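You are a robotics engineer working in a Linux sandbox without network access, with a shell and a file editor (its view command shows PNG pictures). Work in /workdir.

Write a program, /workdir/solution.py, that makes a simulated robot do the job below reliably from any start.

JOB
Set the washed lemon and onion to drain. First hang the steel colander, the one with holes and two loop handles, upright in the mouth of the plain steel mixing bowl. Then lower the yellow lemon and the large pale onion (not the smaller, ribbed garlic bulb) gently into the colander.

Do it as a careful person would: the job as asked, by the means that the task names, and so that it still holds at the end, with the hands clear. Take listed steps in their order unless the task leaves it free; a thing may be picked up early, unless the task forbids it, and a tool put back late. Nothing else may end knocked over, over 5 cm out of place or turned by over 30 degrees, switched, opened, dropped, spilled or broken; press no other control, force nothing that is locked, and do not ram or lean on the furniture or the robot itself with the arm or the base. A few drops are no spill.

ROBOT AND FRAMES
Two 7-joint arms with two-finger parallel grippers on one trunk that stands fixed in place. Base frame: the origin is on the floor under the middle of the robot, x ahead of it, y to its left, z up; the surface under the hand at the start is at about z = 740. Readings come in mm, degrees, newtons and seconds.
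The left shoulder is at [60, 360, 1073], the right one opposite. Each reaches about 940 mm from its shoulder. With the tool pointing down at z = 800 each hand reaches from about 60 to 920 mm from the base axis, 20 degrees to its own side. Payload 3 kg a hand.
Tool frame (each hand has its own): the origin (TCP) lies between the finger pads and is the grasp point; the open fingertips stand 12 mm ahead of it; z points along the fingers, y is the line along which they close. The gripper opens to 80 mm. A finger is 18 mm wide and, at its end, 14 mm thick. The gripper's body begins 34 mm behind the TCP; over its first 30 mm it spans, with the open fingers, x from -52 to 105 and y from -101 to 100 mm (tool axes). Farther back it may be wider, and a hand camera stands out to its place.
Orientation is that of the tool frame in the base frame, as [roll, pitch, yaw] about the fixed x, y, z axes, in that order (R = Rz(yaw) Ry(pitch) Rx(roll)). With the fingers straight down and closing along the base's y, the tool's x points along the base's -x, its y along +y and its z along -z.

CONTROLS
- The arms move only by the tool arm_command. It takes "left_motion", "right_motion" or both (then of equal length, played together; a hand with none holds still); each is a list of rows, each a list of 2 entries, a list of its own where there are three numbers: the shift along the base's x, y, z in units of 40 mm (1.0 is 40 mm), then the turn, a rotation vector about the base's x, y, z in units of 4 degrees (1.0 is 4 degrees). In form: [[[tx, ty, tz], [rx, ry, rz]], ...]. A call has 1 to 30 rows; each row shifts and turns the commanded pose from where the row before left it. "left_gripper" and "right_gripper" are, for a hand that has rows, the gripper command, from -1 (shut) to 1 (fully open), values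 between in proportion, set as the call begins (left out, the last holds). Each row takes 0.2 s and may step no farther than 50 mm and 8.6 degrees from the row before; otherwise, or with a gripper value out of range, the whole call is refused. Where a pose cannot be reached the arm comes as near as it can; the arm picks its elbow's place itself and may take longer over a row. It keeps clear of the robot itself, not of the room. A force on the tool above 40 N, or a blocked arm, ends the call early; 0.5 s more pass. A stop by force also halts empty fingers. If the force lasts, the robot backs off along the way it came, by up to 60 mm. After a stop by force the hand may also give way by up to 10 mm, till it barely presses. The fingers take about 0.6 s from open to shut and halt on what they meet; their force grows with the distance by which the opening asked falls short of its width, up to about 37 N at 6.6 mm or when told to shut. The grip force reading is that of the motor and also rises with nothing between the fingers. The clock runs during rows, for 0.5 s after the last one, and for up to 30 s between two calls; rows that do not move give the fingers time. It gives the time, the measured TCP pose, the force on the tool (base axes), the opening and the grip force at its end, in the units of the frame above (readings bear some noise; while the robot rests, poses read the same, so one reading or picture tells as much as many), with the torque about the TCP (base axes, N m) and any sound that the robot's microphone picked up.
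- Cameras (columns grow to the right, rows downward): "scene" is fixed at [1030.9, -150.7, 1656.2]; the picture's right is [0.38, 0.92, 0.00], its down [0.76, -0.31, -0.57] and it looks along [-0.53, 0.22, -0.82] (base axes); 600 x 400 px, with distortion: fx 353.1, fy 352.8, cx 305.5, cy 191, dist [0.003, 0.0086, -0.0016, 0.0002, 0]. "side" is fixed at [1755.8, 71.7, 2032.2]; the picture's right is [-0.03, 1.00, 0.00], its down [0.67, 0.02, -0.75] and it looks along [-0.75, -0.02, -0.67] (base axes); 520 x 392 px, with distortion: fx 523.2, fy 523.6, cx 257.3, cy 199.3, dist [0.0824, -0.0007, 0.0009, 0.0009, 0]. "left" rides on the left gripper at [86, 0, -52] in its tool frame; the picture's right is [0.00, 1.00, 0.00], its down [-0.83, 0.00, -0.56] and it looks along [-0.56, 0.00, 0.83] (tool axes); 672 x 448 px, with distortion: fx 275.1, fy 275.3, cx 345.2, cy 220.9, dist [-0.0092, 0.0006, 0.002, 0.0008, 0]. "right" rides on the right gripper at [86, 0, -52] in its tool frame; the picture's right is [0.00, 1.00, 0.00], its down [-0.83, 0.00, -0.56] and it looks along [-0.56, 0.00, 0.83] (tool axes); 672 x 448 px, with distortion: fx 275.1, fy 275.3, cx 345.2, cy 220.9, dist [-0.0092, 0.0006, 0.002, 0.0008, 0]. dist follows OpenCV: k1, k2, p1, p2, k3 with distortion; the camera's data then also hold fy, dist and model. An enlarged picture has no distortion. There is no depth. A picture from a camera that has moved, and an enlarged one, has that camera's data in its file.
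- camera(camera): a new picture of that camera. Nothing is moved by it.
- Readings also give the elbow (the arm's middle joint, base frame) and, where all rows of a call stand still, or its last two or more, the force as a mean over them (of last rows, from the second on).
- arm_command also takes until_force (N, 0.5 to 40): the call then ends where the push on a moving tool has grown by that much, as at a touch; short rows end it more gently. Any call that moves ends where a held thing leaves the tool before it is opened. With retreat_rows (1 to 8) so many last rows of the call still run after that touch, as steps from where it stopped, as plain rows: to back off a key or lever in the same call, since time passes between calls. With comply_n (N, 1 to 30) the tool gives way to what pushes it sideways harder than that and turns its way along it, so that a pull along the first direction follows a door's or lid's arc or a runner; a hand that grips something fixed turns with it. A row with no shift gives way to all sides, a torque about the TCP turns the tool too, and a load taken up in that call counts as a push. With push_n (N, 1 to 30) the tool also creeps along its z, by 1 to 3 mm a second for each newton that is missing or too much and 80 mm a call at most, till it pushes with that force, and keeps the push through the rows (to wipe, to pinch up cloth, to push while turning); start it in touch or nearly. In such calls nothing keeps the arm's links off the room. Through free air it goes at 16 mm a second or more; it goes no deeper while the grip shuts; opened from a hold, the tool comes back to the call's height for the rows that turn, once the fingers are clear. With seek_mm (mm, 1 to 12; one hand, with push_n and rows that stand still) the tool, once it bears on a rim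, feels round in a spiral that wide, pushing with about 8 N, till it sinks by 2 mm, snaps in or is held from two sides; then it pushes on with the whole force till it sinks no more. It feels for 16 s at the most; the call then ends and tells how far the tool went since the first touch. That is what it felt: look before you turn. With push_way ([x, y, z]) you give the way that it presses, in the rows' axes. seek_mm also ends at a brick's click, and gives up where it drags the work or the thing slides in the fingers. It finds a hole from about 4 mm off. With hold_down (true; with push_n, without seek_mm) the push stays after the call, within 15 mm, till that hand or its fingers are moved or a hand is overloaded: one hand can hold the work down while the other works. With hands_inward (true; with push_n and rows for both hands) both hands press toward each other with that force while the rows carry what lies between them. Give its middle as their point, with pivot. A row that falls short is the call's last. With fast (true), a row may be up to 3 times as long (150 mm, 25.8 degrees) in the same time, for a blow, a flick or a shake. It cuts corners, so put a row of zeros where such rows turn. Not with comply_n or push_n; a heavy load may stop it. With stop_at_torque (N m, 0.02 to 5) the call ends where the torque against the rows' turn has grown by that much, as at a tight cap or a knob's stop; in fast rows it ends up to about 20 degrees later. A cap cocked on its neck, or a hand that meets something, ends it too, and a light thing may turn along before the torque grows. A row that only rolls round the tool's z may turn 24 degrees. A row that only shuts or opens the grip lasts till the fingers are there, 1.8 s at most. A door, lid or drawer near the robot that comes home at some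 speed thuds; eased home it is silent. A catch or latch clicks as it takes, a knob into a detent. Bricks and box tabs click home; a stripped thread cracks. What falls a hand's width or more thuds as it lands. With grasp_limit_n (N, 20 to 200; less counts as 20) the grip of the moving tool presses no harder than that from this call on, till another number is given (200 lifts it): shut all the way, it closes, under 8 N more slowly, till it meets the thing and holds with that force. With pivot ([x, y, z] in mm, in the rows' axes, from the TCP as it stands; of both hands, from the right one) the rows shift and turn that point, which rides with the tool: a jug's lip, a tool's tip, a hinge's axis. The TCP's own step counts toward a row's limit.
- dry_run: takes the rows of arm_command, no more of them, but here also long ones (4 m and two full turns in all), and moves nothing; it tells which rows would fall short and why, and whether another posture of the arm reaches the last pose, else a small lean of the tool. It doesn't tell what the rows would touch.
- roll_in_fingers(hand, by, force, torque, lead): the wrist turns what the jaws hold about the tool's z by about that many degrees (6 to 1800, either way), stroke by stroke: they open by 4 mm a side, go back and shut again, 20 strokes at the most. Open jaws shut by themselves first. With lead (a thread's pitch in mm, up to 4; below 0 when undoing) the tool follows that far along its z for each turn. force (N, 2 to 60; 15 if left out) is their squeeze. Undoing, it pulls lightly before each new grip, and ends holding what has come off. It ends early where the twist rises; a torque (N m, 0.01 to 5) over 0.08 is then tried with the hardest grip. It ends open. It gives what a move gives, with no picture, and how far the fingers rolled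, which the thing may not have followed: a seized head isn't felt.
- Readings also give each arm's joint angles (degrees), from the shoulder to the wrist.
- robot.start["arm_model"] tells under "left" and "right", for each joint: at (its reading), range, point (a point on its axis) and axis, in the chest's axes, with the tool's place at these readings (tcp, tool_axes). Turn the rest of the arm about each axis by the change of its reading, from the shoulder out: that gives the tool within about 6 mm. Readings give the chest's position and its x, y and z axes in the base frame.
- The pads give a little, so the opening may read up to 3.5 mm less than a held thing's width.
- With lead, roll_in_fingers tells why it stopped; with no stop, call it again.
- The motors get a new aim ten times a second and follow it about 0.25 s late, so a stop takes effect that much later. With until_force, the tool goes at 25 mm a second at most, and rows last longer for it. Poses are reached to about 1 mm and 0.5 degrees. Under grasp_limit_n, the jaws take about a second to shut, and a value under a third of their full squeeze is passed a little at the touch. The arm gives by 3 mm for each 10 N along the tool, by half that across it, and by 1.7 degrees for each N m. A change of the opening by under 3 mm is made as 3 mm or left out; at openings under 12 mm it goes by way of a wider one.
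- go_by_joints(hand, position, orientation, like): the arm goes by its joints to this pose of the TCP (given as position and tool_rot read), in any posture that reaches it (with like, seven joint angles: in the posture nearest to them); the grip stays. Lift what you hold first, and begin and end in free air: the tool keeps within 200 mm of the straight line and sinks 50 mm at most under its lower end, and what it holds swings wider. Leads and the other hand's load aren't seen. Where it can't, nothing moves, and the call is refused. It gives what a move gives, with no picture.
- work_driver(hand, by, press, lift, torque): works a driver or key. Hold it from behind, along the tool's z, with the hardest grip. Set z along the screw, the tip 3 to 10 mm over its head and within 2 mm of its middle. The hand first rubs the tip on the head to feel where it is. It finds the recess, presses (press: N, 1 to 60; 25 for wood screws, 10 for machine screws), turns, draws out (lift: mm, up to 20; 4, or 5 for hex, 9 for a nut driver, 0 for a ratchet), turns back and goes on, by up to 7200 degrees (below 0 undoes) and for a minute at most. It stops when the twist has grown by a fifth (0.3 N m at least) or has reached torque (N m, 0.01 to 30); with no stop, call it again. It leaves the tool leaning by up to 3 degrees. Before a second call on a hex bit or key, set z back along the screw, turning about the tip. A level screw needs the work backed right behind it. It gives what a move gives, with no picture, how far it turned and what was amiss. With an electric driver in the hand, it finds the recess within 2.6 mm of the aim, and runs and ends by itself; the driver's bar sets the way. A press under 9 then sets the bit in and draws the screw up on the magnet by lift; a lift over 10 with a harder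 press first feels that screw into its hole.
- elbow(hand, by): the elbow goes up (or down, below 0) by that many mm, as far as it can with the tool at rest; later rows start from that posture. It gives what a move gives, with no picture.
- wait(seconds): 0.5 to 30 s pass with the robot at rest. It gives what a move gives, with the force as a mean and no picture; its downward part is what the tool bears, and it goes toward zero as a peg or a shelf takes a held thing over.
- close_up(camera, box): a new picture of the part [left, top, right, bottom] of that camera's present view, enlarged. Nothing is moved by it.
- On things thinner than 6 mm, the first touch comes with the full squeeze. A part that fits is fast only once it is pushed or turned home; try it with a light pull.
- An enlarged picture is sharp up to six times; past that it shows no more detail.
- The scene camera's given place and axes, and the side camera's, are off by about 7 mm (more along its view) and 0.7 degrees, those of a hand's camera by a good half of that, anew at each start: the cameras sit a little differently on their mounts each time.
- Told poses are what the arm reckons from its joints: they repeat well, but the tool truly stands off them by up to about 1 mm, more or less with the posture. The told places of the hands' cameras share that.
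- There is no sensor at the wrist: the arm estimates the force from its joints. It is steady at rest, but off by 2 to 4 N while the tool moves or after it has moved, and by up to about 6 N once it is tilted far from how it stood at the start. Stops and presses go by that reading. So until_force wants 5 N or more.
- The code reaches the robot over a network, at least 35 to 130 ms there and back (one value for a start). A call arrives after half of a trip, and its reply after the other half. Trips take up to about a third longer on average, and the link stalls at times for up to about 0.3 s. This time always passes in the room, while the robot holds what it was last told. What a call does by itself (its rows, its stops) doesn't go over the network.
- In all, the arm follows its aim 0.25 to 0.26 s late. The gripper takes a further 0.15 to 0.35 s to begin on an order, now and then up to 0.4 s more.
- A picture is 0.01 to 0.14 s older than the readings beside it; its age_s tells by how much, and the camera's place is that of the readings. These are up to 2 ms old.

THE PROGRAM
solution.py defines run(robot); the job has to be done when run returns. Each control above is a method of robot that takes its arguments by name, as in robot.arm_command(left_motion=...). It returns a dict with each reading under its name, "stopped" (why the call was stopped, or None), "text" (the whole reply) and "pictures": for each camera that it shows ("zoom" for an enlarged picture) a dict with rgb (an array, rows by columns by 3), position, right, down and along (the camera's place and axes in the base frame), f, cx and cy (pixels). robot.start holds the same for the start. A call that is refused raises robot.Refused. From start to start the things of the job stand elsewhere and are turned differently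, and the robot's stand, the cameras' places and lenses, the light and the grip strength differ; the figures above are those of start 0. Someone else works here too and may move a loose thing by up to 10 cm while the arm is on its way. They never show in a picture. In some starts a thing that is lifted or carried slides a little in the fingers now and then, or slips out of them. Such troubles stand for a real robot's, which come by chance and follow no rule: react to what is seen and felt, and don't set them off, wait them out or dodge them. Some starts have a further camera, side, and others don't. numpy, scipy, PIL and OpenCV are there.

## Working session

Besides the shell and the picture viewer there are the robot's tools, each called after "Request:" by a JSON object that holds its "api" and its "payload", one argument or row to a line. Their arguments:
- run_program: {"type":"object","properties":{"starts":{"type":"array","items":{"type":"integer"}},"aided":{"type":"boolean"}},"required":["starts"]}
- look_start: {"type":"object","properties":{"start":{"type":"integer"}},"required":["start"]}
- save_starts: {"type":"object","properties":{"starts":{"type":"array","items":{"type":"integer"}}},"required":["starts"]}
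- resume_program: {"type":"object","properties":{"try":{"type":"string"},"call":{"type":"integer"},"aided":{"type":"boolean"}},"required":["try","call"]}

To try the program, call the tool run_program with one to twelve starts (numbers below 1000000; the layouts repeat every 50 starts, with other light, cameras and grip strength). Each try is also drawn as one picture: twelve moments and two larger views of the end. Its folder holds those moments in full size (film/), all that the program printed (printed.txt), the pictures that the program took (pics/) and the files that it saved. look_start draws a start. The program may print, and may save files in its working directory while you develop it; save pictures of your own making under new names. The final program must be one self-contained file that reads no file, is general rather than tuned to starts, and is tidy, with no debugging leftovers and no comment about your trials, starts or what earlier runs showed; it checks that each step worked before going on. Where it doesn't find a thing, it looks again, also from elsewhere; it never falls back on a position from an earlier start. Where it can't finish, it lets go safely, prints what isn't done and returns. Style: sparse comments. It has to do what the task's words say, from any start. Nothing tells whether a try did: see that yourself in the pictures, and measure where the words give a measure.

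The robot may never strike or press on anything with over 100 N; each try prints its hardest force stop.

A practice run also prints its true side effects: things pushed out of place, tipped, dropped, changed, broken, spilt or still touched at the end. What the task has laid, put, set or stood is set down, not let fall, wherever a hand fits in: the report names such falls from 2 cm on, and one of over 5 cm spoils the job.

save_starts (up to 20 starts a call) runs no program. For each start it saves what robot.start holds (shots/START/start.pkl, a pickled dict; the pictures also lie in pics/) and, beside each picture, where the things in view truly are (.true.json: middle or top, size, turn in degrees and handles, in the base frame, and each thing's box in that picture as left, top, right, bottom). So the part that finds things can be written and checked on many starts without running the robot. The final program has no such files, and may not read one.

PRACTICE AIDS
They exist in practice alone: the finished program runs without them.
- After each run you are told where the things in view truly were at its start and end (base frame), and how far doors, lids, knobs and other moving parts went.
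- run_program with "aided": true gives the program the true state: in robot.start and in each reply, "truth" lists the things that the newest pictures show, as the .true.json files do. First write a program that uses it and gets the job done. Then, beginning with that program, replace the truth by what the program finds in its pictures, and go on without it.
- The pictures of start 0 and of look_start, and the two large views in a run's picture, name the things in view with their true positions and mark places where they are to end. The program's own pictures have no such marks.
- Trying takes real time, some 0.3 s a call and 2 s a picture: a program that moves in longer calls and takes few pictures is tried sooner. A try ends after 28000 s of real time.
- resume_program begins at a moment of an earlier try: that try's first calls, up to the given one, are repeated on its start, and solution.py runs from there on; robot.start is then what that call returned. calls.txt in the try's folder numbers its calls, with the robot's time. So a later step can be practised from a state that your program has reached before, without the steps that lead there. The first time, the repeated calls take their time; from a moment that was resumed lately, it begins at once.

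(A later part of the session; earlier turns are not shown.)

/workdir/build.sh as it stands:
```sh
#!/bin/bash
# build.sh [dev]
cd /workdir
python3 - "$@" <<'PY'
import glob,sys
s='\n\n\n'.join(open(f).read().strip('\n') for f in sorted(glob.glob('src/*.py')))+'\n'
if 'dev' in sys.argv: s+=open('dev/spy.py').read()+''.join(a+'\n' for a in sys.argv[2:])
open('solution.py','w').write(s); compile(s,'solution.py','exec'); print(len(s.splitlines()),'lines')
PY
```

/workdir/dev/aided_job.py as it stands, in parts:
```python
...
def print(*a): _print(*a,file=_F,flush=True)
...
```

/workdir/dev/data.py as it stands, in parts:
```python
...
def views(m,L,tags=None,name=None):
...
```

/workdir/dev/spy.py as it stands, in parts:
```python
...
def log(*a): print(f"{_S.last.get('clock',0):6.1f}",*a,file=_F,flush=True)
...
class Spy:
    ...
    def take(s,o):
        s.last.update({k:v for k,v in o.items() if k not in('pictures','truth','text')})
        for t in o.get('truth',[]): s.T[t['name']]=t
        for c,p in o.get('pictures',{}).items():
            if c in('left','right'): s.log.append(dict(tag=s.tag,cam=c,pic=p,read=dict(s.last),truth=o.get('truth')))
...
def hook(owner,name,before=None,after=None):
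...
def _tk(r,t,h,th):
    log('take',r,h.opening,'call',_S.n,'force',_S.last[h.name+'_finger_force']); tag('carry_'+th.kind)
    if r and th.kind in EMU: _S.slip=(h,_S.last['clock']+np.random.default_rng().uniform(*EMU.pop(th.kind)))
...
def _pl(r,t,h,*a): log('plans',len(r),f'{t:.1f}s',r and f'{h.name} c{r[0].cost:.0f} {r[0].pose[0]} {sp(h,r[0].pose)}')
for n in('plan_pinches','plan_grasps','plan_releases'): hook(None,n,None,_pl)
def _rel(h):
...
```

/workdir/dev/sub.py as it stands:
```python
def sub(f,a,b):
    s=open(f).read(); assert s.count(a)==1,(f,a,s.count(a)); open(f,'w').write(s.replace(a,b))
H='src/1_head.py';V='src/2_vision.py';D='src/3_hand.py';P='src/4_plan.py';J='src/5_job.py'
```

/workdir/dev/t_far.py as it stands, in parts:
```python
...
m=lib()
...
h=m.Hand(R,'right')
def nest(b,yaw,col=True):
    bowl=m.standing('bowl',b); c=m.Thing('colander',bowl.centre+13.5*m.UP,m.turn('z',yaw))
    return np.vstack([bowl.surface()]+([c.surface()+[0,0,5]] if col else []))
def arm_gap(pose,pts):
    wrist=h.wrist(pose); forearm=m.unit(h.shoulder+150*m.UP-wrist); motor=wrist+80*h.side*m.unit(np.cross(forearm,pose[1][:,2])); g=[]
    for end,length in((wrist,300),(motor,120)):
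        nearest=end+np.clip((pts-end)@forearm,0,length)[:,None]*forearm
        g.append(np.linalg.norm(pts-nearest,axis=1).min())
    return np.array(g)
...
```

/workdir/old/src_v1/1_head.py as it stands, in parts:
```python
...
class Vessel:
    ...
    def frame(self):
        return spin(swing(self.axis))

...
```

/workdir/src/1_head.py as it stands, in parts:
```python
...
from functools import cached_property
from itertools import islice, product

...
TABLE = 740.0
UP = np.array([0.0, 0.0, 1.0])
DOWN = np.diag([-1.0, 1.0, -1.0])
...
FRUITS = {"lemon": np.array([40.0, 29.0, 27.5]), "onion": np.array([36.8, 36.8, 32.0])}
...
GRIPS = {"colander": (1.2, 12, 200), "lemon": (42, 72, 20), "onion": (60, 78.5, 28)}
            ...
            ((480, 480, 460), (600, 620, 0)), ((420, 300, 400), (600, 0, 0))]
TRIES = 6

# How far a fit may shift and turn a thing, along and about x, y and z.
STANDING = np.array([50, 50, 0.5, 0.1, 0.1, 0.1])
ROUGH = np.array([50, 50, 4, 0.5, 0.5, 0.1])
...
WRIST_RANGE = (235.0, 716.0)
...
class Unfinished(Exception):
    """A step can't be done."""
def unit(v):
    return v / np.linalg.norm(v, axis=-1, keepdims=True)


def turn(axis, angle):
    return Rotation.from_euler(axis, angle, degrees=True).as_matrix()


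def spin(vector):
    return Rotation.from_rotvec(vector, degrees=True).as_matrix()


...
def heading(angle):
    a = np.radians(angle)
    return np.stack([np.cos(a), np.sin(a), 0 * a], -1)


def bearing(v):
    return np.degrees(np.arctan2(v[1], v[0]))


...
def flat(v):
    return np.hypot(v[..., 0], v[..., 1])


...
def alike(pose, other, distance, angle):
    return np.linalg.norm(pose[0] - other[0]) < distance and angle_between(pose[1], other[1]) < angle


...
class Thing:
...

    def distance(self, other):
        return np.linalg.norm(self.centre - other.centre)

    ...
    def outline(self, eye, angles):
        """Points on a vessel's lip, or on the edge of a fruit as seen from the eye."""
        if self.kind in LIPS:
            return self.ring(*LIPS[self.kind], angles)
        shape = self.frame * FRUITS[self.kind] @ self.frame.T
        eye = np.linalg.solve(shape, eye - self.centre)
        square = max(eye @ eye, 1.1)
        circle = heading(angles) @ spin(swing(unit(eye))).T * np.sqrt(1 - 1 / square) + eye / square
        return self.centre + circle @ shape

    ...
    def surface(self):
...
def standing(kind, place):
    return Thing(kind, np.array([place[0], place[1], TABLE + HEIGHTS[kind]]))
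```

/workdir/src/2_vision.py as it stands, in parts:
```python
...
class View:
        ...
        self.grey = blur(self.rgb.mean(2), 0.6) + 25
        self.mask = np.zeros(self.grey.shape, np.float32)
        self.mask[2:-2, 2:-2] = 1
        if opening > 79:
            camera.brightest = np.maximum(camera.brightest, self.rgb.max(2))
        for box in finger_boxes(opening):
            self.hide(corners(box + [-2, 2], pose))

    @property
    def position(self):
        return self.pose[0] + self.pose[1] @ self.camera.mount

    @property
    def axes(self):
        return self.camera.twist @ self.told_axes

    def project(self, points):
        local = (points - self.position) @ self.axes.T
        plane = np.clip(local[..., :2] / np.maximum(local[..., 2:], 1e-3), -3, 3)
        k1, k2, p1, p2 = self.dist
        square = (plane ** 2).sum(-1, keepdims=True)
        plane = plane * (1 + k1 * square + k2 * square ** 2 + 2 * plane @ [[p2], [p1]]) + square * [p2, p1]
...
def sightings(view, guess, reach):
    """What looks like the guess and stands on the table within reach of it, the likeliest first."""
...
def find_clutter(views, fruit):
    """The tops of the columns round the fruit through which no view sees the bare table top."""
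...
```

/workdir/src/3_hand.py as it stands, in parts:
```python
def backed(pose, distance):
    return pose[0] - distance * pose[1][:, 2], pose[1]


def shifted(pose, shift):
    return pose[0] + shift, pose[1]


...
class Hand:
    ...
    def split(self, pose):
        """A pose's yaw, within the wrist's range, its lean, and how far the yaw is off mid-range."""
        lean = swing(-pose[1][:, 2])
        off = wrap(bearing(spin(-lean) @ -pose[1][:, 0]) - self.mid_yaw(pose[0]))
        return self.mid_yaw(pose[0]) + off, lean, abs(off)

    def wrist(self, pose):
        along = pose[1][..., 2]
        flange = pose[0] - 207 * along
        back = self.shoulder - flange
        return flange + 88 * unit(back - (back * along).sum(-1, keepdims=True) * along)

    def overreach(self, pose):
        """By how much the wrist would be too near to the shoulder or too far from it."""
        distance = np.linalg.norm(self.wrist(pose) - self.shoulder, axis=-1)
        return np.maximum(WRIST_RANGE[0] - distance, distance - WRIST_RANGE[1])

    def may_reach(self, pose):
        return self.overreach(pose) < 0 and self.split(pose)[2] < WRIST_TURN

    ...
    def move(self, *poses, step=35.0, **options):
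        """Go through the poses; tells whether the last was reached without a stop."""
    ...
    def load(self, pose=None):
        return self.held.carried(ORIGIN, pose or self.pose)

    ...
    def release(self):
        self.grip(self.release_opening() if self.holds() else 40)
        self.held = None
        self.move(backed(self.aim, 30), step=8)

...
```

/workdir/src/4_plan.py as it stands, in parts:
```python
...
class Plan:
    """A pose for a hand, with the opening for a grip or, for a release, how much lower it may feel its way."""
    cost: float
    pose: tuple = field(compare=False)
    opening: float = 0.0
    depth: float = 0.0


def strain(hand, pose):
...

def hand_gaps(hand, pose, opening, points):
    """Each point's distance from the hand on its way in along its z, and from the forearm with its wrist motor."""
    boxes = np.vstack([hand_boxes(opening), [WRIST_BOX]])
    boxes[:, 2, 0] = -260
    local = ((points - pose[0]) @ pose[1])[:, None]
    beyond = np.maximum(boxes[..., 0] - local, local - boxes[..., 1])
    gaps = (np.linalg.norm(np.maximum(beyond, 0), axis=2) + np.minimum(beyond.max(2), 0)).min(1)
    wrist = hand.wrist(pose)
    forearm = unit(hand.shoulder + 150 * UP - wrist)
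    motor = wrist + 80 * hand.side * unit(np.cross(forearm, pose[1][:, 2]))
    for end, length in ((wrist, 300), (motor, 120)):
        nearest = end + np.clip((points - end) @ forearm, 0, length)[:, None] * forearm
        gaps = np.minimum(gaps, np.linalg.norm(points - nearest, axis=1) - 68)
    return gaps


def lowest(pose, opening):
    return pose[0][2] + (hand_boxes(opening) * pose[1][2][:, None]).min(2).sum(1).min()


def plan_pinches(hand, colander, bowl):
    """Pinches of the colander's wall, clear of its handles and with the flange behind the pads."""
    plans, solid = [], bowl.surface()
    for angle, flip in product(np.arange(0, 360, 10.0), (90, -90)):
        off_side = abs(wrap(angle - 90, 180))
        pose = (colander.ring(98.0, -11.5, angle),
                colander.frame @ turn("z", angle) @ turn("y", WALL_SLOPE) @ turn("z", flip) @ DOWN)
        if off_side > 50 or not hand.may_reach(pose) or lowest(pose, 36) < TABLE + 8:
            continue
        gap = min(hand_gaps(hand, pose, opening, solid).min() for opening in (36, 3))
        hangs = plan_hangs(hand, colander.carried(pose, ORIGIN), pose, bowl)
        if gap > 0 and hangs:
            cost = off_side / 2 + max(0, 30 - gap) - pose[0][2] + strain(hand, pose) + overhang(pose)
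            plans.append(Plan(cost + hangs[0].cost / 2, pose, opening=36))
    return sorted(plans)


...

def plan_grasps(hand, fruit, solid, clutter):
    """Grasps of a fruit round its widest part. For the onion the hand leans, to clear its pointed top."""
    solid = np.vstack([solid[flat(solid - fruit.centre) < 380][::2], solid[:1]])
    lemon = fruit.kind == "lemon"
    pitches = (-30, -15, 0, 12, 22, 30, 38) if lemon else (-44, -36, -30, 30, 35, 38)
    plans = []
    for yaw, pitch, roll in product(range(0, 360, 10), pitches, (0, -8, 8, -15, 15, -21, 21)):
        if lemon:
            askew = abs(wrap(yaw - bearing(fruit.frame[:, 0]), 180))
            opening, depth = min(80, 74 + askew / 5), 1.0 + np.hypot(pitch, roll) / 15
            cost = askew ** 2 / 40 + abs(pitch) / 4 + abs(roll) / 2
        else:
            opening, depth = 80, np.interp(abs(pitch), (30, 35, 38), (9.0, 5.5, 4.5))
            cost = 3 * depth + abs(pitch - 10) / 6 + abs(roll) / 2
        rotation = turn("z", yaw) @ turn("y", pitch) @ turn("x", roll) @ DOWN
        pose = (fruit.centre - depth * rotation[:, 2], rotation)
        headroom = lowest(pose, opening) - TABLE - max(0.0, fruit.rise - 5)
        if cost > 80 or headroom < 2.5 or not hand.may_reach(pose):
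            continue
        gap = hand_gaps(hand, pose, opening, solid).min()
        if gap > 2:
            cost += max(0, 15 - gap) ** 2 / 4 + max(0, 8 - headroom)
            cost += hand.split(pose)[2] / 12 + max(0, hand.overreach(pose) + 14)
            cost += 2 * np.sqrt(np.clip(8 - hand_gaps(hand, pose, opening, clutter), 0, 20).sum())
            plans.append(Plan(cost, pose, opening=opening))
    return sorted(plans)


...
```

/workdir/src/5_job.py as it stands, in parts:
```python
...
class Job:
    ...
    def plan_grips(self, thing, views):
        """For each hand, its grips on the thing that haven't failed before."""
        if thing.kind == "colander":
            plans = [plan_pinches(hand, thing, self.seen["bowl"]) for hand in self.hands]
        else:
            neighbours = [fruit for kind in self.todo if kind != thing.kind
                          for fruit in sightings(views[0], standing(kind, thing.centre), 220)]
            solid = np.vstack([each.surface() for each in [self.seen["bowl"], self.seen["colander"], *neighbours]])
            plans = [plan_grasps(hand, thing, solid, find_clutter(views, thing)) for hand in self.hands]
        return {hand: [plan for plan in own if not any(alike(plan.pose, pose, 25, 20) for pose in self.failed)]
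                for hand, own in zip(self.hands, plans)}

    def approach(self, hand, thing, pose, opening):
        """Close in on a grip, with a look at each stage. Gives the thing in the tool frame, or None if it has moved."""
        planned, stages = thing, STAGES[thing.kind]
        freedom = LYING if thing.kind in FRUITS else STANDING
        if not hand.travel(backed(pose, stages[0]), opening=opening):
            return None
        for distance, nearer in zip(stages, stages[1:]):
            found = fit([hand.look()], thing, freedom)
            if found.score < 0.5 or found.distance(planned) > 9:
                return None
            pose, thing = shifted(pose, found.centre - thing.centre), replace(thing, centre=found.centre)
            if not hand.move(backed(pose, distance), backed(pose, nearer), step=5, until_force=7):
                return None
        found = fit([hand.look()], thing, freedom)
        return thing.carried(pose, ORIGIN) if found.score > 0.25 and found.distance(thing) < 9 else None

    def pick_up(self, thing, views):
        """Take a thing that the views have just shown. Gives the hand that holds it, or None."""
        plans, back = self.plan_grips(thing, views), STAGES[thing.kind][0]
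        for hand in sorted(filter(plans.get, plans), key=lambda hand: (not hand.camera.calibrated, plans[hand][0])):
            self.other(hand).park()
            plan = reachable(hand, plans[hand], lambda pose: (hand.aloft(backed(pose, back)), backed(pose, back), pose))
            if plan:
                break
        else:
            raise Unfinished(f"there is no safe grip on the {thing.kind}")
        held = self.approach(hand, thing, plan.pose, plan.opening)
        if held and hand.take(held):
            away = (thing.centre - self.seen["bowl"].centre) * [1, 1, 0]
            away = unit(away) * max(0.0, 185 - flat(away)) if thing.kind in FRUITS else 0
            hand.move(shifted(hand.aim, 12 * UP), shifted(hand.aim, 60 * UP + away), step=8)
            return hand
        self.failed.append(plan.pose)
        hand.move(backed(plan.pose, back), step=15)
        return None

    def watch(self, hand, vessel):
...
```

View /workdir/view/a.png

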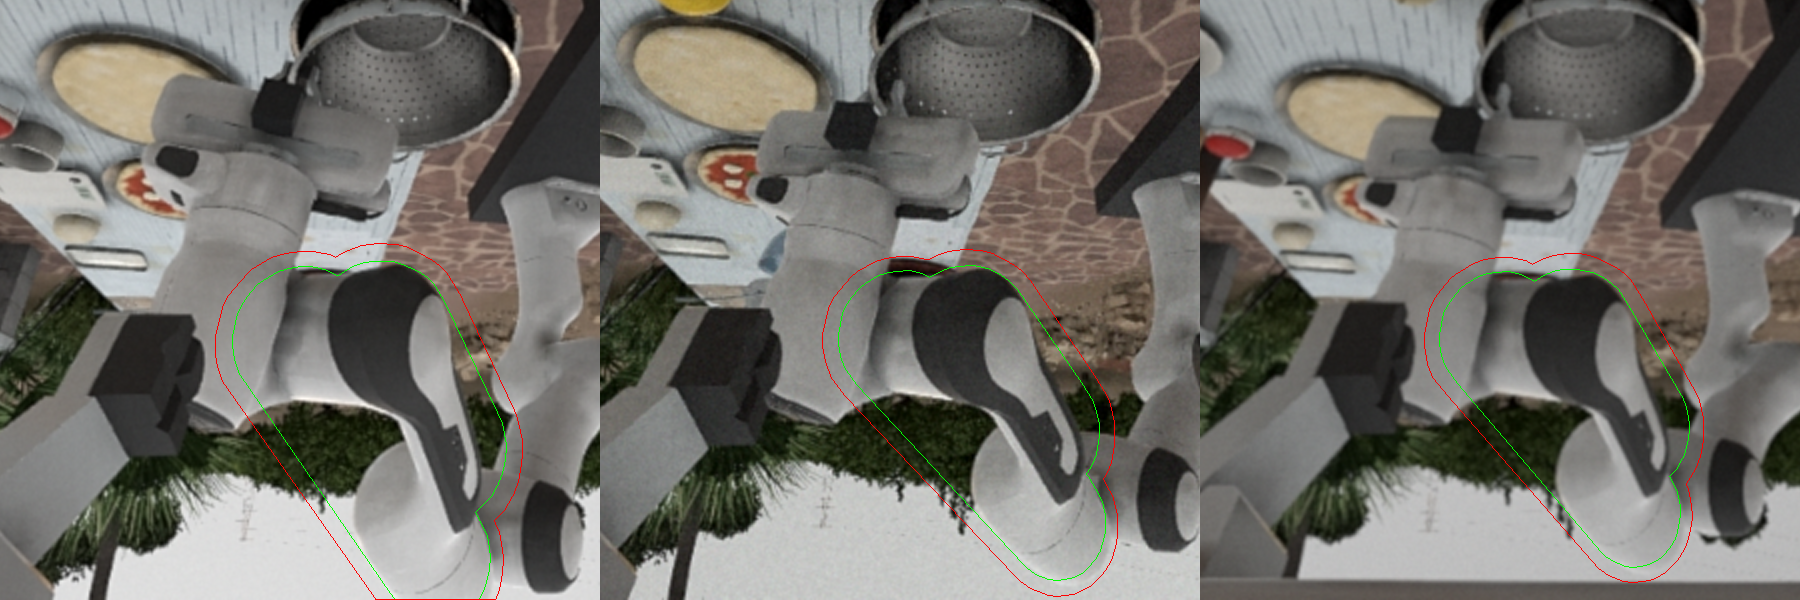

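```bash
cd /workdir && python3 - <<'EOF'
import sys; sys.path.insert(0,'dev')
from sub import *
sub(H,'''TRIES = 6
''','''TRIES = 6
# A fruit beyond a firm grip's reach is drawn nearer by this much, while the hand straightens up by this angle.
TUG_WAY, TUG_ANGLE = 50.0, 15.0
''')
sub(H,'''    def distance(self, other):''','''    @property
    def shape(self):
        """The matrix that stretches a unit ball into the fruit."""
        return self.frame * FRUITS[self.kind] @ self.frame.T

    def distance(self, other):''')
sub(H,'''        shape = self.frame * FRUITS[self.kind] @ self.frame.T
        eye = np.linalg.solve(shape, eye - self.centre)''','''        eye = np.linalg.solve(self.shape, eye - self.centre)''')
sub(H,"return self.centre + circle @ shape","return self.centre + circle @ self.shape")
sub(D,'''    def may_reach(self, pose):''','''    def within_reach(self, pose):
        """The pose, drawn back along the tool if the arm is too short for it."""
        arm = self.wrist(pose) - self.shoulder
        return backed(pose, max(0.0, np.linalg.norm(arm) + 0.5 - WRIST_RANGE[1]) / max(unit(arm) @ pose[1][:, 2], 0.5))

    def may_reach(self, pose):''')
sub(P,'''    """A pose for a hand, with the opening for a grip or, for a release, how much lower it may feel its way."""''',
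'''    """A pose for a hand, with the opening for a grip or, for a release, how much lower it may feel its way.

    A tug is a grip that is only good for drawing a fruit nearer.
    """''')
sub(P,'''    depth: float = 0.0
''','''    depth: float = 0.0
    tug: bool = False
''')
sub(P,"def hand_gaps(hand, pose, opening, points):","def hand_gaps(hand, pose, opening, points, arm_radius=68):")
sub(P,"axis=1) - 68)","axis=1) - arm_radius)")
sub(P,'''def plan_grasps(hand, fruit, solid, clutter):''','''def crowding(hand, pose, opening, solid, clutter, arm_radius=68):
    """A cost for coming near other things. It is infinite where the solid ones might be touched."""
    gap = hand_gaps(hand, pose, opening, solid, arm_radius).min()
    if gap < 2:
        return np.inf
    return max(0, 15 - gap) ** 2 / 4 + 2 * np.sqrt(np.clip(8 - hand_gaps(hand, pose, opening, clutter), 0, 20).sum())


def plan_grasps(hand, fruit, solid, clutter):''')
sub(P,'''    solid = np.vstack([solid[flat(solid - fruit.centre) < 380][::2], solid[:1]])
''','')
sub(P,'''        if cost > 80 or headroom < 2.5 or not hand.may_reach(pose):
            continue
        gap = hand_gaps(hand, pose, opening, solid).min()
        if gap > 2:
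            cost += max(0, 15 - gap) ** 2 / 4 + max(0, 8 - headroom)
            cost += hand.split(pose)[2] / 12 + max(0, hand.overreach(pose) + 14)
            cost += 2 * np.sqrt(np.clip(8 - hand_gaps(hand, pose, opening, clutter), 0, 20).sum())
            plans.append(Plan(cost, pose, opening=opening))
    return sorted(plans)
''','''        if cost < 80 and headroom > 2.5 and hand.may_reach(pose):
            cost += max(0, 8 - headroom) + hand.split(pose)[2] / 12 + max(0, hand.overreach(pose) + 14)
            plans.append(Plan(cost + crowding(hand, pose, opening, solid, clutter), pose, opening=opening))
    return plans


def tugged(hand, pose, middle):
    """The pose after a tug at the fruit with that middle. The hand straightens up, so the wrist rises."""
    inward = heading(bearing(hand.shoulder - middle))
    rotation = spin(TUG_ANGLE * np.cross(inward, UP))
    return middle + TUG_WAY * inward + 2 * UP + rotation @ (pose[0] - middle), rotation @ pose[1]


def plan_tugs(hand, fruit, solid, clutter):
    """Fingertip grips at the arm's full stretch, with the pads as near to the fruit's widest part as they get."""
    away = fruit.centre - hand.shoulder
    goal = fruit.centre - TUG_WAY * heading(bearing(away))
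    if not 880 < np.linalg.norm(away) < 980 or flat(solid - goal).min() < 45:
        return []
    plans = []
    for lean, aside, yaw in product(range(27, 43, 3), range(-30, 31, 10), range(0, 360, 10)):
        rotation = spin(lean * heading(bearing(away) + aside - 90)) @ turn("z", yaw) @ DOWN
        widest = abs(unit(rotation[:, 1] @ fruit.shape) @ fruit.shape @ rotation)
        for shift in (-12, -6, 0, 6, 12):
            pose = hand.within_reach((fruit.centre - rotation @ [shift, 0, 11], rotation))
            off_pad = abs((fruit.centre - pose[0]) @ rotation - [0, 0, 3]) + widest - 8
            miss = np.linalg.norm(np.maximum(off_pad[::2], 0))
            headroom = lowest(pose, 80) - TABLE
            if miss < 14 and 2 * widest[1] < GRIPS[fruit.kind][1] - 2 and headroom > 3 and hand.may_reach(pose):
                cost = 50 + 5 * miss + max(0, 8 - headroom) + hand.split(pose)[2] / 12
                cost += max(crowding(hand, each, 80, solid, clutter, 57) for each in (pose, tugged(hand, pose, fruit.centre)))
                plans.append(Plan(cost, pose, opening=80, tug=True))
    return plans
''')
sub(P,'''            plans.append(Plan(cost + hangs[0].cost / 2, pose, opening=36))
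    return sorted(plans)
''','''            plans.append(Plan(cost + hangs[0].cost / 2, pose, opening=36))
    return plans
''')
sub(J,'''        """For each hand, its grips on the thing that haven't failed before."""
        if thing.kind == "colander":
            plans = [plan_pinches(hand, thing, self.seen["bowl"]) for hand in self.hands]
        else:
            neighbours = [fruit for kind in self.todo if kind != thing.kind
                          for fruit in sightings(views[0], standing(kind, thing.centre), 220)]
            solid = np.vstack([each.surface() for each in [self.seen["bowl"], self.seen["colander"], *neighbours]])
            plans = [plan_grasps(hand, thing, solid, find_clutter(views, thing)) for hand in self.hands]
        return {hand: [plan for plan in own if not any(alike(plan.pose, pose, 25, 20) for pose in self.failed)]
                for hand, own in zip(self.hands, plans)}
''','''        """For each hand, its safe grips on the thing, the best first. Those like one that failed come last."""
        if thing.kind == "colander":
            plans = {hand: plan_pinches(hand, thing, self.seen["bowl"]) for hand in self.hands}
        else:
            neighbours = [fruit for kind in self.todo if kind != thing.kind
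                          for fruit in sightings(views[0], standing(kind, thing.centre), 220)]
            solid = np.vstack([each.surface() for each in [self.seen["bowl"], self.seen["colander"], *neighbours]])
            solid = np.vstack([solid[flat(solid - thing.centre) < 420][::2], solid[:1]])
            clutter = find_clutter(views, thing)
            plans = {hand: plan_grasps(hand, thing, solid, clutter) + plan_tugs(hand, thing, solid, clutter)
                     for hand in self.hands}
        for plan in chain(*plans.values()):
            plan.cost += 100 * sum(alike(plan.pose, pose, 25, 20) for pose in self.failed)
        return {hand: sorted(plan for plan in own if plan.cost < np.inf) for hand, own in plans.items()}
''')
sub(H,"from itertools import islice, product","from itertools import chain, islice, product")
sub(J,'''            pose, thing = shifted(pose, found.centre - thing.centre), replace(thing, centre=found.centre)
''','''            pose = hand.within_reach(shifted(pose, found.centre - thing.centre))
            thing = replace(thing, centre=found.centre)
''')
sub(J,'''            raise Unfinished(f"there is no safe grip on the {thing.kind}")
        held = self.approach(hand, thing, plan.pose, plan.opening)
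        if held and hand.take(held):
            away = (thing.centre - self.seen["bowl"].centre) * [1, 1, 0]
            away = unit(away) * max(0.0, 185 - flat(away)) if thing.kind in FRUITS else 0
            hand.move(shifted(hand.aim, 12 * UP), shifted(hand.aim, 60 * UP + away), step=8)
            return hand
        self.failed.append(plan.pose)
        hand.move(backed(plan.pose, back), step=15)
        return None
''','''            print(f"There is no safe grip on the {thing.kind} as things lie.")
            # The other fruit may be in the way.
            if thing.kind in FRUITS:
                self.todo.reverse()
            return None
        held = self.approach(hand, thing, plan.pose, plan.opening)
        if not (held and hand.take(held)):
            self.failed.append(plan.pose)
            hand.move(backed(plan.pose, back), step=15)
            return None
        if plan.tug:
            hand.move(tugged(hand, hand.aim, hand.load().centre), step=5)
            self.seen[thing.kind] = standing(thing.kind, hand.load().centre)
            hand.release()
            return None
        away = (thing.centre - self.seen["bowl"].centre) * [1, 1, 0]
        away = unit(away) * max(0.0, 185 - flat(away)) if thing.kind in FRUITS else 0
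        hand.move(shifted(hand.aim, 12 * UP), shifted(hand.aim, 60 * UP + away), step=8)
        return hand
''')
EOF
cat > dev/t_far2.py <<'EOF'
import sys; sys.path.insert(0,'dev')
from t_far import *
def plan(kind,p,yawf,b,cy,other):
    f=m.standing(kind,p); f.frame=m.turn('z',yawf)
    S=nest(b,cy)-[0,0,2]
    if other: S=np.vstack([S,m.standing(*other).surface()])
    S=np.vstack([S[m.flat(S-f.centre)<420][::2],S[:1]]); t=time.time()
    P=sorted(p for p in m.plan_grasps(h,f,S,np.zeros((0,3)))+m.plan_tugs(h,f,S,np.zeros((0,3))) if p.cost<np.inf)
    return f,S,P,time.time()-t
def desc(f,S,p):
    y,l,o=h.split(p.pose); R_=p.pose[1]; mid=(f.centre-p.pose[0])@R_; w=abs(m.unit(R_[:,1]@f.shape)@f.shape@R_)
    miss=np.linalg.norm(np.maximum((abs(mid-[0,0,3])+w-8)[::2],0))
    return f"c{p.cost:.0f} {'TUG' if p.tug else 'std'} yaw{y:.0f} off{o:.0f} lean{np.linalg.norm(l):.0f} mid{mid} w{w} miss{miss:.1f} over{h.overreach(p.pose):.1f} arm{arm_gap(p.pose,S)} head{m.lowest(p.pose,80)-740:.0f}"
if __name__=='__main__':
  for a in(('lemon',(929,-151),-106,(590,-170),-100,('onion',(770,-254))),('lemon',(929,-151),-106,(590,-170),-100,None),('lemon',(880,-163),-106,(590,-170),-100,('onion',(770,-254))),('onion',(927,-154),0,(539,-259),71,None),('onion',(878,-166),0,(539,-259),71,None),('lemon',(930,-224),0,(528,-342),30,('onion',(759,-289))),('onion',(881,-68),0,(467,-165),90,None)):
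    f,S,P,t=plan(*a); print(a,len(P),f'{t:.1f}s')
    for p in P[:3]: print('   ',desc(f,S,p))
EOF
python3 dev/t_far2.py
```

```text
('lemon', (929, -151), -106, (590, -170), -100, ('onion', (770, -254))) 42 0.9s
    c117 TUG yaw70 off12 lean33 mid[ 0.  0. 21.] w[ 3.9 29.   0.3] miss10.3 over-0.5 arm[64.3 71.1] head11
    c120 TUG yaw70 off12 lean33 mid[-6.  -0.  23.9] w[ 3.8 29.1  0.8] miss13.7 over-0.4 arm[72.7 89. ] head14
    c120 TUG yaw70 off12 lean33 mid[-12.   -0.   21.3] w[ 3.8 29.1  0.8] miss13.5 over-0.5 arm[69.6 85.3] head9
('lemon', (929, -151), -106, (590, -170), -100, None) 44 0.9s
    c117 TUG yaw70 off12 lean33 mid[ 0.  0. 21.] w[ 3.9 29.   0.3] miss10.3 over-0.5 arm[64.3 71.1] head11
    c120 TUG yaw70 off12 lean33 mid[-6.  -0.  23.9] w[ 3.8 29.1  0.8] miss13.7 over-0.4 arm[72.7 89. ] head14
    c120 TUG yaw70 off12 lean33 mid[-12.   -0.   21.3] w[ 3.8 29.1  0.8] miss13.5 over-0.5 arm[69.6 85.3] head9
('lemon', (880, -163), -106, (590, -170), -100, ('onion', (770, -254))) 90 1.9s
    c20 std yaw78 off20 lean21 mid[0.  0.  2.4] w[ 0.7 28.9  0.9] miss0.0 over-12.1 arm[81.9 88.1] head3
    c22 std yaw78 off19 lean31 mid[0.  0.  3.1] w[ 0.6 29.   0.8] miss0.0 over-5.8 arm[ 90.5 117.1] head10
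    c24 std yaw68 off9 lean31 mid[0.  0.  3.1] w[ 3.3 29.2  1.4] miss0.0 over-16.5 arm[ 76.3 101. ] head10
('onion', (927, -154), 0, (539, -259), 71, None) 999 2.8s
    c54 TUG yaw30 off28 lean36 mid[-6.  0. 11.] w[ 0.2 36.8  0.3] miss0.3 over-0.5 arm[ 70.3 109.6] head9
    c55 TUG yaw10 off48 lean33 mid[-6.  0. 11.] w[ 0.2 36.8  0.2] miss0.2 over-1.3 arm[72.8 81.3] head15
    c56 TUG yaw20 off38 lean33 mid[-6. -0. 11.] w[ 0.3 36.8  0.5] miss0.5 over-1.3 arm[72.8 81.6] head15
('onion', (878, -166), 0, (539, -259), 71, None) 1729 6.1s
    c23 std yaw60 off2 lean36 mid[-0.   0.   5.2] w[ 0.  36.8  0. ] miss0.0 over-19.8 arm[ 83.7 133.1] head8
    c29 std yaw53 off6 lean37 mid[0.  0.  5.2] w[ 0.6 36.7  0.8] miss0.0 over-16.1 arm[ 87.  137.2] head6
    c32 std yaw70 off12 lean36 mid[-0.  -0.   5.2] w[ 0.  36.8  0. ] miss0.0 over-6.0 arm[ 97.4 146.5] head8
('lemon', (930, -224), 0, (528, -342), 30, ('onion', (759, -289))) 1336 3.0s
    c55 TUG yaw0 off54 lean30 mid[ 0.  0. 11.] w[ 0.1 29.   0. ] miss0.0 over-1.4 arm[ 89.6 108.5] head22
    c55 TUG yaw0 off54 lean30 mid[-6.  0. 11.] w[ 0.1 29.   0. ] miss0.0 over-5.7 arm[ 85.4 105.7] head19
    c55 TUG yaw0 off54 lean27 mid[-6. -0. 11.] w[ 0.5 29.   0. ] miss0.0 over-1.5 arm[ 93.8 118.1] head17
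('onion', (881, -68), 0, (467, -165), 90, None) 2604 4.1s
    c27 std yaw30 off35 lean36 mid[-0.  -0.   5.2] w[ 0.  36.8  0. ] miss0.0 over-14.8 arm[81.2 96.3] head8
    c28 std yaw40 off25 lean36 mid[-0.  -0.   5.2] w[ 0.  36.8  0. ] miss0.0 over-11.6 arm[ 89.2 116.1] head8
    c30 std yaw47 off17 lean37 mid[-0.  -0.   5.2] w[ 0.6 36.7  0.8] miss0.0 over-13.9 arm[ 83.8 108.4] head6
```

```bash
cd /workdir && python3 - <<'EOF'
import sys; sys.path.insert(0,'dev')
from sub import *
sub('dev/spy.py',"for n in('plan_pinches','plan_grasps','plan_releases'): hook(None,n,None,_pl)","""hook(None,'plan_releases',None,_pl)
hook(Job,'plan_grips',None,lambda r,t,*a:[(_pl(p,t,h),p[0].tug and log('  TUG plan')) for h,p in r.items() if p])
def _tg(h):
    if h.held and _S.T and h.held.kind in FRUITS and h.pose[0][2]<795: log('  TUGGED',h.opening,_S.last[h.name+'_force'],_S.last[h.name+'_joint angles'])
hook(Hand,'release',_tg)""")
sub('dev/spy.py',"'force',_S.last[h.name+'_finger_force'])","'force',_S.last[h.name+'_finger_force'],_S.last[h.name+'_force'],_S.last[h.name+'_joint angles'])")
EOF
./build.sh dev
```

```text
1264 lines
```

Request:
{"api": "run_program", "payload": {
  "starts": [39,32,8],
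  "aided": true
}}

```text
start 39: the program ran to its end; ended at 319 s after 181 calls; force stops 0; side effects: none; picture: runs/034_start39/film.png
truly, at the start (base frame, mm): colander middle [514.0, 176.0, 796.0], turned -99.0 degrees; mixing bowl top [590.0, -170.0, 744.0], turned 0.0 degrees; lemon middle [929.0, -151.0, 768.0], turned -106.0 degrees; onion middle [770.0, -254.0, 779.0], turned -140.0 degrees; steel mixing bowl middle [590.0, -170.0, 795.0], turned 0.0 degrees; piece of mozzarella middle [773.0, 359.0, 754.0], turned 114.0 degrees; basil leaf middle [804.0, 341.0, 752.0], turned 140.0 degrees; piece of mozzarella middle [820.0, 309.0, 754.0], turned 71.0 degrees; piece of mozzarella middle [794.0, 425.0, 754.0], turned 167.0 degrees; piece of mozzarella middle [834.0, 377.0, 754.0], turned 160.0 degrees
truly, at the end (base frame, mm): colander middle [590.0, -171.0, 808.0], turned -40.0 degrees; mixing bowl top [590.0, -170.0, 744.0], turned 0.0 degrees; lemon middle [581.0, -205.0, 797.0], turned -36.0 degrees; onion middle [586.0, -138.0, 814.0], turned -42.0 degrees
truly, parts that move: dial turns from 0 (shut) to 355 (open) degrees: 0 at the start, 0 to 0 on the way, 0 at the end
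The colander hangs in the bowl, with the lemon and the onion in it.

start 32: the program ran to its end; ended at 319 s after 175 calls; force stops 0; side effects: none; picture: runs/034_start32/film.png
truly, at the start (base frame, mm): colander middle [520.0, 159.0, 796.0], turned 74.0 degrees; mixing bowl top [539.0, -259.0, 744.0], turned -167.0 degrees; lemon middle [820.0, -174.0, 768.0], turned 9.0 degrees; onion middle [927.0, -154.0, 779.0], turned 2.0 degrees; steel mixing bowl middle [539.0, -259.0, 795.0], turned -167.0 degrees; tomato middle [732.0, -474.0, 788.0]
truly, at the end (base frame, mm): colander middle [539.0, -259.0, 808.0], turned 72.0 degrees; mixing bowl top [539.0, -259.0, 744.0], turned -167.0 degrees; lemon middle [504.0, -254.0, 798.0], turned 57.0 degrees; onion middle [565.0, -242.0, 813.0], turned 55.0 degrees; steel mixing bowl middle [539.0, -259.0, 795.0], turned -167.0 degrees
truly, parts that move: dial turns from 0 (shut) to 355 (open) degrees: 0 at the start, 0 to 0 on the way, 0 at the end
The colander hangs in the bowl, with the lemon and the onion in it.

start 8: the program ran to its end; ended at 236 s after 128 calls; force stops 0; side effects: none; picture: runs/034_start8/film.png
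truly, at the start (base frame, mm): colander middle [570.0, 150.0, 796.0], turned 90.0 degrees; mixing bowl top [528.0, -342.0, 744.0], turned 80.0 degrees; lemon middle [930.0, -224.0, 768.0], turned -180.0 degrees; onion middle [759.0, -289.0, 779.0], turned -150.0 degrees; steel mixing bowl middle [528.0, -342.0, 795.0], turned 80.0 degrees; piece of mozzarella middle [773.0, 359.0, 754.0], turned 114.0 degrees; tomato middle [732.0, -474.0, 788.0]; piece of mozzarella middle [820.0, 309.0, 754.0], turned 71.0 degrees; basil leaf middle [804.0, 341.0, 752.0], turned 140.0 degrees; plain pizza base middle [840.0, 70.0, 750.0], turned 80.0 degrees; pizza pan middle [840.0, 70.0, 747.0], turned 0.0 degrees; piece of mozzarella middle [834.0, 377.0, 754.0], turned 160.0 degrees; piece of mozzarella middle [794.0, 425.0, 754.0], turned 167.0 degrees; margherita pizza middle [840.0, 375.0, 750.0], turned 40.0 degrees; basil leaf middle [864.0, 355.0, 752.0], turned 50.0 degrees; pizza pan middle [840.0, 375.0, 747.0], turned 0.0 degrees
truly, at the end (base frame, mm): colander middle [528.0, -342.0, 808.0], turned 30.0 degrees; mixing bowl top [528.0, -342.0, 744.0], turned 80.0 degrees; lemon middle [505.0, -371.0, 801.0], turned 180.0 degrees; onion middle [553.0, -325.0, 811.0], turned -140.0 degrees; steel mixing bowl middle [528.0, -342.0, 795.0], turned 80.0 degrees
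The colander hangs in the bowl, with the lemon and the onion in it.
```

```bash
cd /workdir && grep -A52 "examine lemon" runs/034_start39/dev.txt | sed -n 1,60p | cut -c1-190; echo; grep -A50 "examine onion" runs/034_start32/dev.txt | sed -n 1,50p| cut -c1-190; echo; grep -A12 "examine lemon" runs/034_start8/dev.txt | cut -c1-190
```

```text
  93.6 examine lemon [ 931.  -145.4  768.2] pic 19
 102.0   -> lemon [ 927.5 -154.5  768. ] s1.00 tilt0.1 yaw77 | err [-1.5 -3.5 -0. ] yaw3 T0 0.4s
 102.0 plans 49 1.5s right c122 [ 918.1 -153.   786.4] yaw80 lean[ 13.1 -30.3]
 102.0   TUG plan
 102.0 approach right lemon [ 918.1 -153.   786.4] yaw80 lean[ 13.1 -30.3] pic 21
 109.2     fit lemon [ 930.1 -152.2  767.8] s0.72 tilt0.2 yaw70 | err [ 1.1 -1.2 -0.2] yaw-4 T0
 112.9     fit lemon [ 929.8 -152.9  767.6] s0.99 tilt0.2 yaw72 | err [ 0.8 -1.9 -0.4] yaw-2 T0
 116.3     fit lemon [ 928.8 -151.8  768. ] s0.95 tilt0.2 yaw79 | err [-0.2 -0.8 -0. ] yaw5 T0
 116.3   -> [ 6.  -0.  24.1]
 119.5 take True 43.5 call 71 force 17.2 [-2.2, 0.5, 0.7] [16.0, 81.1, -6.2, 38.9, 19.8, 28.3, -77.5]
 121.9   STOP 72 right [897.1, -158.7, 800.8] 0.0 stopped in row 6 (right hand): the held thing left the tool; the commanded pose is now the measured one
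 121.9   move failed right [ 897.1 -158.7  800.8] goal [ 874.8 -162.7  793.9] 7.5
 121.9 release right [ 897.1 -158.7  800.8] 0.0 [ 905.7 -159.9  777.5] call 72
 121.9   truth col[590.0, -171.0, 808.0]t4 bow[590.0, -170.0, 795.0]t0 lem[921.0, -150.0, 768.0]t24 oni[770.0, -254.0, 779.0]t0
 125.9 examine lemon [ 905.7 -159.9  768.2] pic 25
 133.7   -> lemon [ 919.  -152.9  768.2] s1.00 tilt0.0 yaw66 | err [-1.  -2.9  0.2] yaw-5 T25 0.3s
 133.7 plans 127 2.0s right c90 [ 912.5 -155.7  780.4] yaw70 lean[ 12.  -27.5]
 133.7   TUG plan
 133.7 approach right lemon [ 912.5 -155.7  780.4] yaw70 lean[ 12.  -27.5] pic 27
 141.2     fit lemon [ 920.3 -152.7  768.1] s1.00 tilt0.1 yaw63 | err [ 0.3 -2.7  0.1] yaw-8 T25
 144.7     fit lemon [ 920.3 -153.   767.9] s1.00 tilt0.1 yaw65 | err [ 0.3 -3.  -0.1] yaw-6 T25
 147.9     fit lemon [ 919.6 -153.4  768.1] s0.89 tilt0.0 yaw68 | err [-0.4 -3.4  0.1] yaw-3 T25
 147.9   -> [-0.  -0.  16.1]
 150.7 take True 51.2 call 89 force 18.1 [-0.8, 2.4, 0.3] [17.0, 81.8, -9.5, 38.0, 23.0, 31.8, -68.5]
 154.6   STOP 90 right [872.9, -164.2, 802.4] 0.0 stopped in row 11 (right hand): the held thing left the tool; the commanded pose is now the measured one
 154.6   move failed right [ 872.9 -164.2  802.4] goal [ 867.9 -167.1  785.5] 2.3
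 154.6 release right [ 872.9 -164.2  802.4] 0.0 [ 877.1 -161.7  787.1] call 90
 154.6   truth col[590.0, -171.0, 808.0]t4 bow[590.0, -170.0, 795.0]t0 lem[886.0, -147.0, 769.0]t78 oni[770.0, -254.0, 779.0]t0
 159.5 examine lemon [ 877.1 -161.7  768.2] pic 31
 166.9   -> lemon [ 912.4 -151.1  768.2] s0.98 tilt0.0 yaw77 | err [-0.6 -3.1  0.2] yaw-6 T25 0.3s
 166.9 plans 192 2.3s right c80 [ 907.  -152.4  779.1] yaw70 lean[  6.4 -26.2]
 166.9   TUG plan
 166.9 approach right lemon [ 907.  -152.4  779.1] yaw70 lean[  6.4 -26.2] pic 33
 174.7     fit lemon [ 913.2 -151.4  768. ] s1.00 tilt0.1 yaw75 | err [ 0.2 -3.4  0. ] yaw-8 T25
 178.5     fit lemon [ 913.7 -150.9  767.8] s0.99 tilt0.1 yaw75 | err [ 0.7 -2.9 -0.2] yaw-8 T25
 181.8     fit lemon [ 914. -150.  768.] s0.96 tilt0.0 yaw80 | err [ 1. -2.  0.] yaw-3 T25
 181.8   -> [-0.  -0.  14.4]
 184.7 take True 53.5 call 107 force 18.1 [-1.7, 0.4, -1.3] [18.5, 82.4, -11.9, 36.7, 15.7, 35.2, -61.0]
 187.7 release right [ 863.4 -163.9  782. ] 53.5 [ 866.3 -163.2  767.9] call 108
 187.7   truth col[590.0, -171.0, 808.0]t4 bow[590.0, -170.0, 795.0]t0 lem[866.0, -160.0, 771.0]t11 oni[770.0, -254.0, 779.0]t0
 187.7   TUGGED 53.5 [-0.3, 0.5, -3.5] [19.8, 72.8, -12.1, 48.2, 14.4, 48.3, -61.3]
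 191.6 examine lemon [ 866.3 -163.2  768.2] pic 37
 199.1   -> lemon [ 859.7 -164.6  768.2] s0.98 tilt0.0 yaw74 | err [-0.3 -2.6  0.2] yaw-5 T25 0.3s
 199.1 plans 33 0.5s right c13 [ 859.4 -165.1  770.2] yaw79 lean[ 13.3 -10.6]
 199.1 approach right lemon [ 859.4 -165.1  770.2] yaw79 lean[ 13.3 -10.6] pic 39
 205.9     fit lemon [ 860.8 -164.6  768. ] s1.00 tilt0.1 yaw74 | err [ 0.8 -2.6 -0. ] yaw-5 T25
 209.5     fit lemon [ 860.8 -164.1  767.8] s1.00 tilt0.1 yaw76 | err [ 0.8 -2.1 -0.2] yaw-3 T25
 212.6     fit lemon [ 860.5 -164.9  767.6] s0.83 tilt0.0 yaw75 | err [ 0.5 -2.9 -0.4] yaw-4 T25
 212.6   -> [ 0.  -0.   2.1]
 215.3 take True 53.1 call 126 force 18.2 [-0.7, 1.4, -1.3] [16.7, 72.3, -8.7, 50.9, 25.8, 45.9, -80.0]
 218.3 plans 10 0.2s right c811 [ 577.7 -202.7  808.2] yaw136 lean[-16.6   3.4]
 223.6 review right [ 577.6 -204.4  940.3] 52.7 pic 42 load lemon [ 577.5 -205.   938.3] s0.98 tilt32.9 yaw137 | err [ 2.5 -1.   0.3] yaw-3 T13
 223.6 in_place True 0.1s
 223.6   -> True
 228.6 review right [ 577.4 -203.7  839.1] 52.7 pic 43 load lemon [ 577.3 -204.3  837.1] s0.98 tilt33.0 yaw137 | err [ 2.3 -1.3  0.1] yaw-3 T13
 233.1   -> True
 237.7 release right [ 577.6 -203.9  806.7] 52.7 [ 577.5 -204.5  804.7] call 136
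 237.7   truth col[590.0, -171.0, 808.0]t4 bow[590.0, -170.0, 795.0]t0 lem[575.0, -204.0, 804.0]t13 oni[770.0, -254.0, 779.0]t0
 241.3 examine colander [ 587.2 -173.8  862.7] pic 46
 255.1   holes True 0.0312

 158.5 examine onion [ 927.6 -151.8  769. ] pic 30
 166.7   -> onion [ 925.8 -153.7  769.1] s1.00 tilt0.0 yaw-0 | err [-1.2  0.3  0.1] yaw-2 T0 0.4s
 166.7 plans 1090 4.4s right c54 [ 915.5 -157.8  775. ] yaw20 lean[ 13.1 -30.3]
 166.7   TUG plan
 166.7 approach right onion [ 915.5 -157.8  775. ] yaw20 lean[ 13.1 -30.3] pic 32
 175.1     fit onion [ 925.2 -154.9  769.1] s0.87 tilt0.1 yaw-0 | err [-1.8 -0.9  0.1] yaw-2 T0
 178.8     fit onion [ 925.6 -154.4  769. ] s0.85 tilt0.1 yaw0 | err [-1.4 -0.4  0. ] yaw-2 T0
 181.9     fit onion [ 925.5 -154.7  769. ] s0.17 tilt0.0 yaw-0 | err [-1.5 -0.7  0. ] yaw-2 T0
 181.9   -> None
 184.6 examine onion [ 925.8 -153.7  769.1] pic 35
 190.9   -> onion [ 926.  -153.8  769.1] s1.00 tilt0.0 yaw0 | err [-1.   0.2  0.1] yaw-2 T0 0.3s
 190.9 plans 1043 3.9s right c58 [ 916.7 -159.7  775.2] yaw40 lean[ 13.1 -30.3]
 190.9   TUG plan
 190.9 approach right onion [ 916.7 -159.7  775.2] yaw40 lean[ 13.1 -30.3] pic 37
 199.4     fit onion [ 925.5 -155.   769.1] s0.89 tilt0.1 yaw-0 | err [-1.5 -1.   0.1] yaw-2 T0
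 202.9     fit onion [ 925.6 -155.5  769. ] s0.88 tilt0.1 yaw0 | err [-1.4 -1.5  0. ] yaw-2 T0
 206.2     fit onion [ 925.9 -155.   769.1] s0.83 tilt0.0 yaw0 | err [-1.1 -1.   0.1] yaw-2 T0
 206.2   -> [-6.   0.  11.1]
 208.8 take True 70.8 call 120 force 26.3 [0.0, 1.3, 0.3] [7.8, 82.5, 11.1, 39.7, -3.8, 26.3, -31.1]
 211.8 release right [ 870.4 -173.2  778.4] 70.8 [ 877.8 -167.8  769.8] call 121
 211.8   truth col[539.0, -259.0, 808.0]t4 bow[539.0, -259.0, 795.0]t0 lem[505.0, -254.0, 798.0]t24 oni[881.0, -166.0, 779.0]t8
 211.8   TUGGED 70.8 [1.3, -0.4, -0.8] [6.5, 70.3, 9.9, 55.5, -3.7, 37.6, -28.0]
 215.6 examine onion [ 877.8 -167.8  769. ] pic 41
 222.3   -> onion [ 877.9 -164.7  769. ] s1.00 tilt0.0 yaw0 | err [-2.1  0.3 -0. ] yaw-2 T5 0.3s
 222.3 plans 1753 7.1s right c24 [ 876.3 -167.3  773.1] yaw60 lean[ 31.2 -18. ]
 222.3 approach right onion [ 876.3 -167.3  773.1] yaw60 lean[ 31.2 -18. ] pic 43
 234.4     fit onion [ 877.8 -166.   769. ] s0.88 tilt0.1 yaw0 | err [-2.2 -1.  -0. ] yaw-2 T5
 238.1     fit onion [ 878.  -166.3  768.9] s0.81 tilt0.1 yaw0 | err [-2.  -1.3 -0.1] yaw-2 T5
 241.2     fit onion [ 878.9 -166.5  769. ] s0.20 tilt0.0 yaw0 | err [-1.1 -1.5  0. ] yaw-2 T5
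 241.2   -> None
 243.9 examine onion [ 877.9 -164.7  769. ] pic 46
 251.1   -> onion [ 878.  -164.7  769. ] s1.00 tilt0.0 yaw0 | err [-2.   0.3 -0. ] yaw-2 T5 0.3s
 251.1 plans 1734 7.1s right c37 [ 876.7 -167.6  773. ] yaw85 lean[ 35.1 -16. ]
 251.1 approach right onion [ 876.7 -167.6  773. ] yaw85 lean[ 35.1 -16. ] pic 48
 264.1     fit onion [ 878.3 -166.3  768.9] s0.80 tilt0.1 yaw0 | err [-1.7 -1.3 -0.1] yaw-2 T5
 267.6     fit onion [ 878.7 -166.2  768.9] s0.78 tilt0.1 yaw0 | err [-1.3 -1.2 -0.1] yaw-2 T5
 271.4     fit onion [ 879.  -165.5  768.9] s1.00 tilt0.0 yaw0 | err [-1.  -0.5 -0.1] yaw-2 T5
 271.4   -> [-0.  -0.   5.2]
 273.7 take True 72.0 call 153 force 26.6 [-1.8, 0.1, -1.4] [-6.2, 77.7, 30.0, 52.2, 10.9, 36.7, -96.5]
 276.7 plans 10 0.4s right c821 [ 569.3 -247.6  821.6] yaw151 lean[  2.  -27.4]
 282.3 review right [ 568.8 -246.8  940.4] 72.0 pic 51 load onion [ 571.2 -246.6  935.8] s1.00 tilt58.7 yaw58 | err [ 7.2 -5.6  5.8] yaw3 T59
 282.3 in_place True 0.1s
 282.3   -> True
 286.7 review right [ 569.7 -247.5  851.5] 72.0 pic 52 load onion [ 572.1 -247.3  846.9] s1.00 tilt58.8 yaw58 | err [ 7.1 -6.3  4.9] yaw3 T59
 291.2   -> True
 295.8 release right [ 569.8 -247.3  819.5] 72.0 [ 572.2 -247.1  814.9] call 163
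 295.8   truth col[539.0, -259.0, 808.0]t4 bow[539.0, -259.0, 795.0]t0 lem[505.0, -254.0, 798.0]t24 oni[566.0, -241.0, 819.0]t59
 299.4 examine colander [ 535.6 -257.   862.6] pic 55
 315.2   holes True 0.039
 315.2   -> colander [ 535.5 -256.6  862.4] s1.00 tilt3.7 yaw72 | err [-3.5  2.4 -0.9] yaw-0 T4 0.9s

  99.8 examine lemon [ 923.6 -220.7  768.2] pic 19
 107.9   -> lemon [ 925.8 -224.4  768. ] s0.88 tilt0.2 yaw-1 | err [-4.2 -0.4  0. ] yaw-1 T0 0.4s
 107.9 plans 1487 4.8s right c40 [ 924.3 -224.4  770.6] yaw0 lean[  0. -30.]
 107.9 approach right lemon [ 924.3 -224.4  770.6] yaw0 lean[  0. -30.] pic 21
 116.8     fit lemon [ 927.4 -223.7  767.8] s0.99 tilt0.3 yaw2 | err [-2.6  0.3 -0.2] yaw2 T0
 120.5     fit lemon [ 928.1 -223.7  767.9] s1.00 tilt0.2 yaw4 | err [-1.9  0.3 -0.1] yaw4 T0
 123.7     fit lemon [ 927.6 -221.4  768.2] s0.97 tilt0.3 yaw15 | err [-2.4  2.6  0.2] yaw15 T0
 123.7   -> [0. 0. 7.]
 126.5 take True 54.3 call 72 force 17.0 [-1.1, -0.4, 0.4] [10.2, 81.8, -2.2, 39.1, -6.5, 29.6, 15.5]
 129.5 plans 10 0.2s right c806 [ 515.  -372.7  810.1] yaw4 lean[-13.4   9.9]
 135.9 review right [ 515.1 -371.8  940.3] 54.3 pic 24 load lemon [ 513.9 -373.4  933.6] s0.88 tilt42.7 yaw-7 | err [-2.1  0.6  0.6] yaw-2 T43
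 135.9 in_place True 0.2s
 135.9   -> True
```

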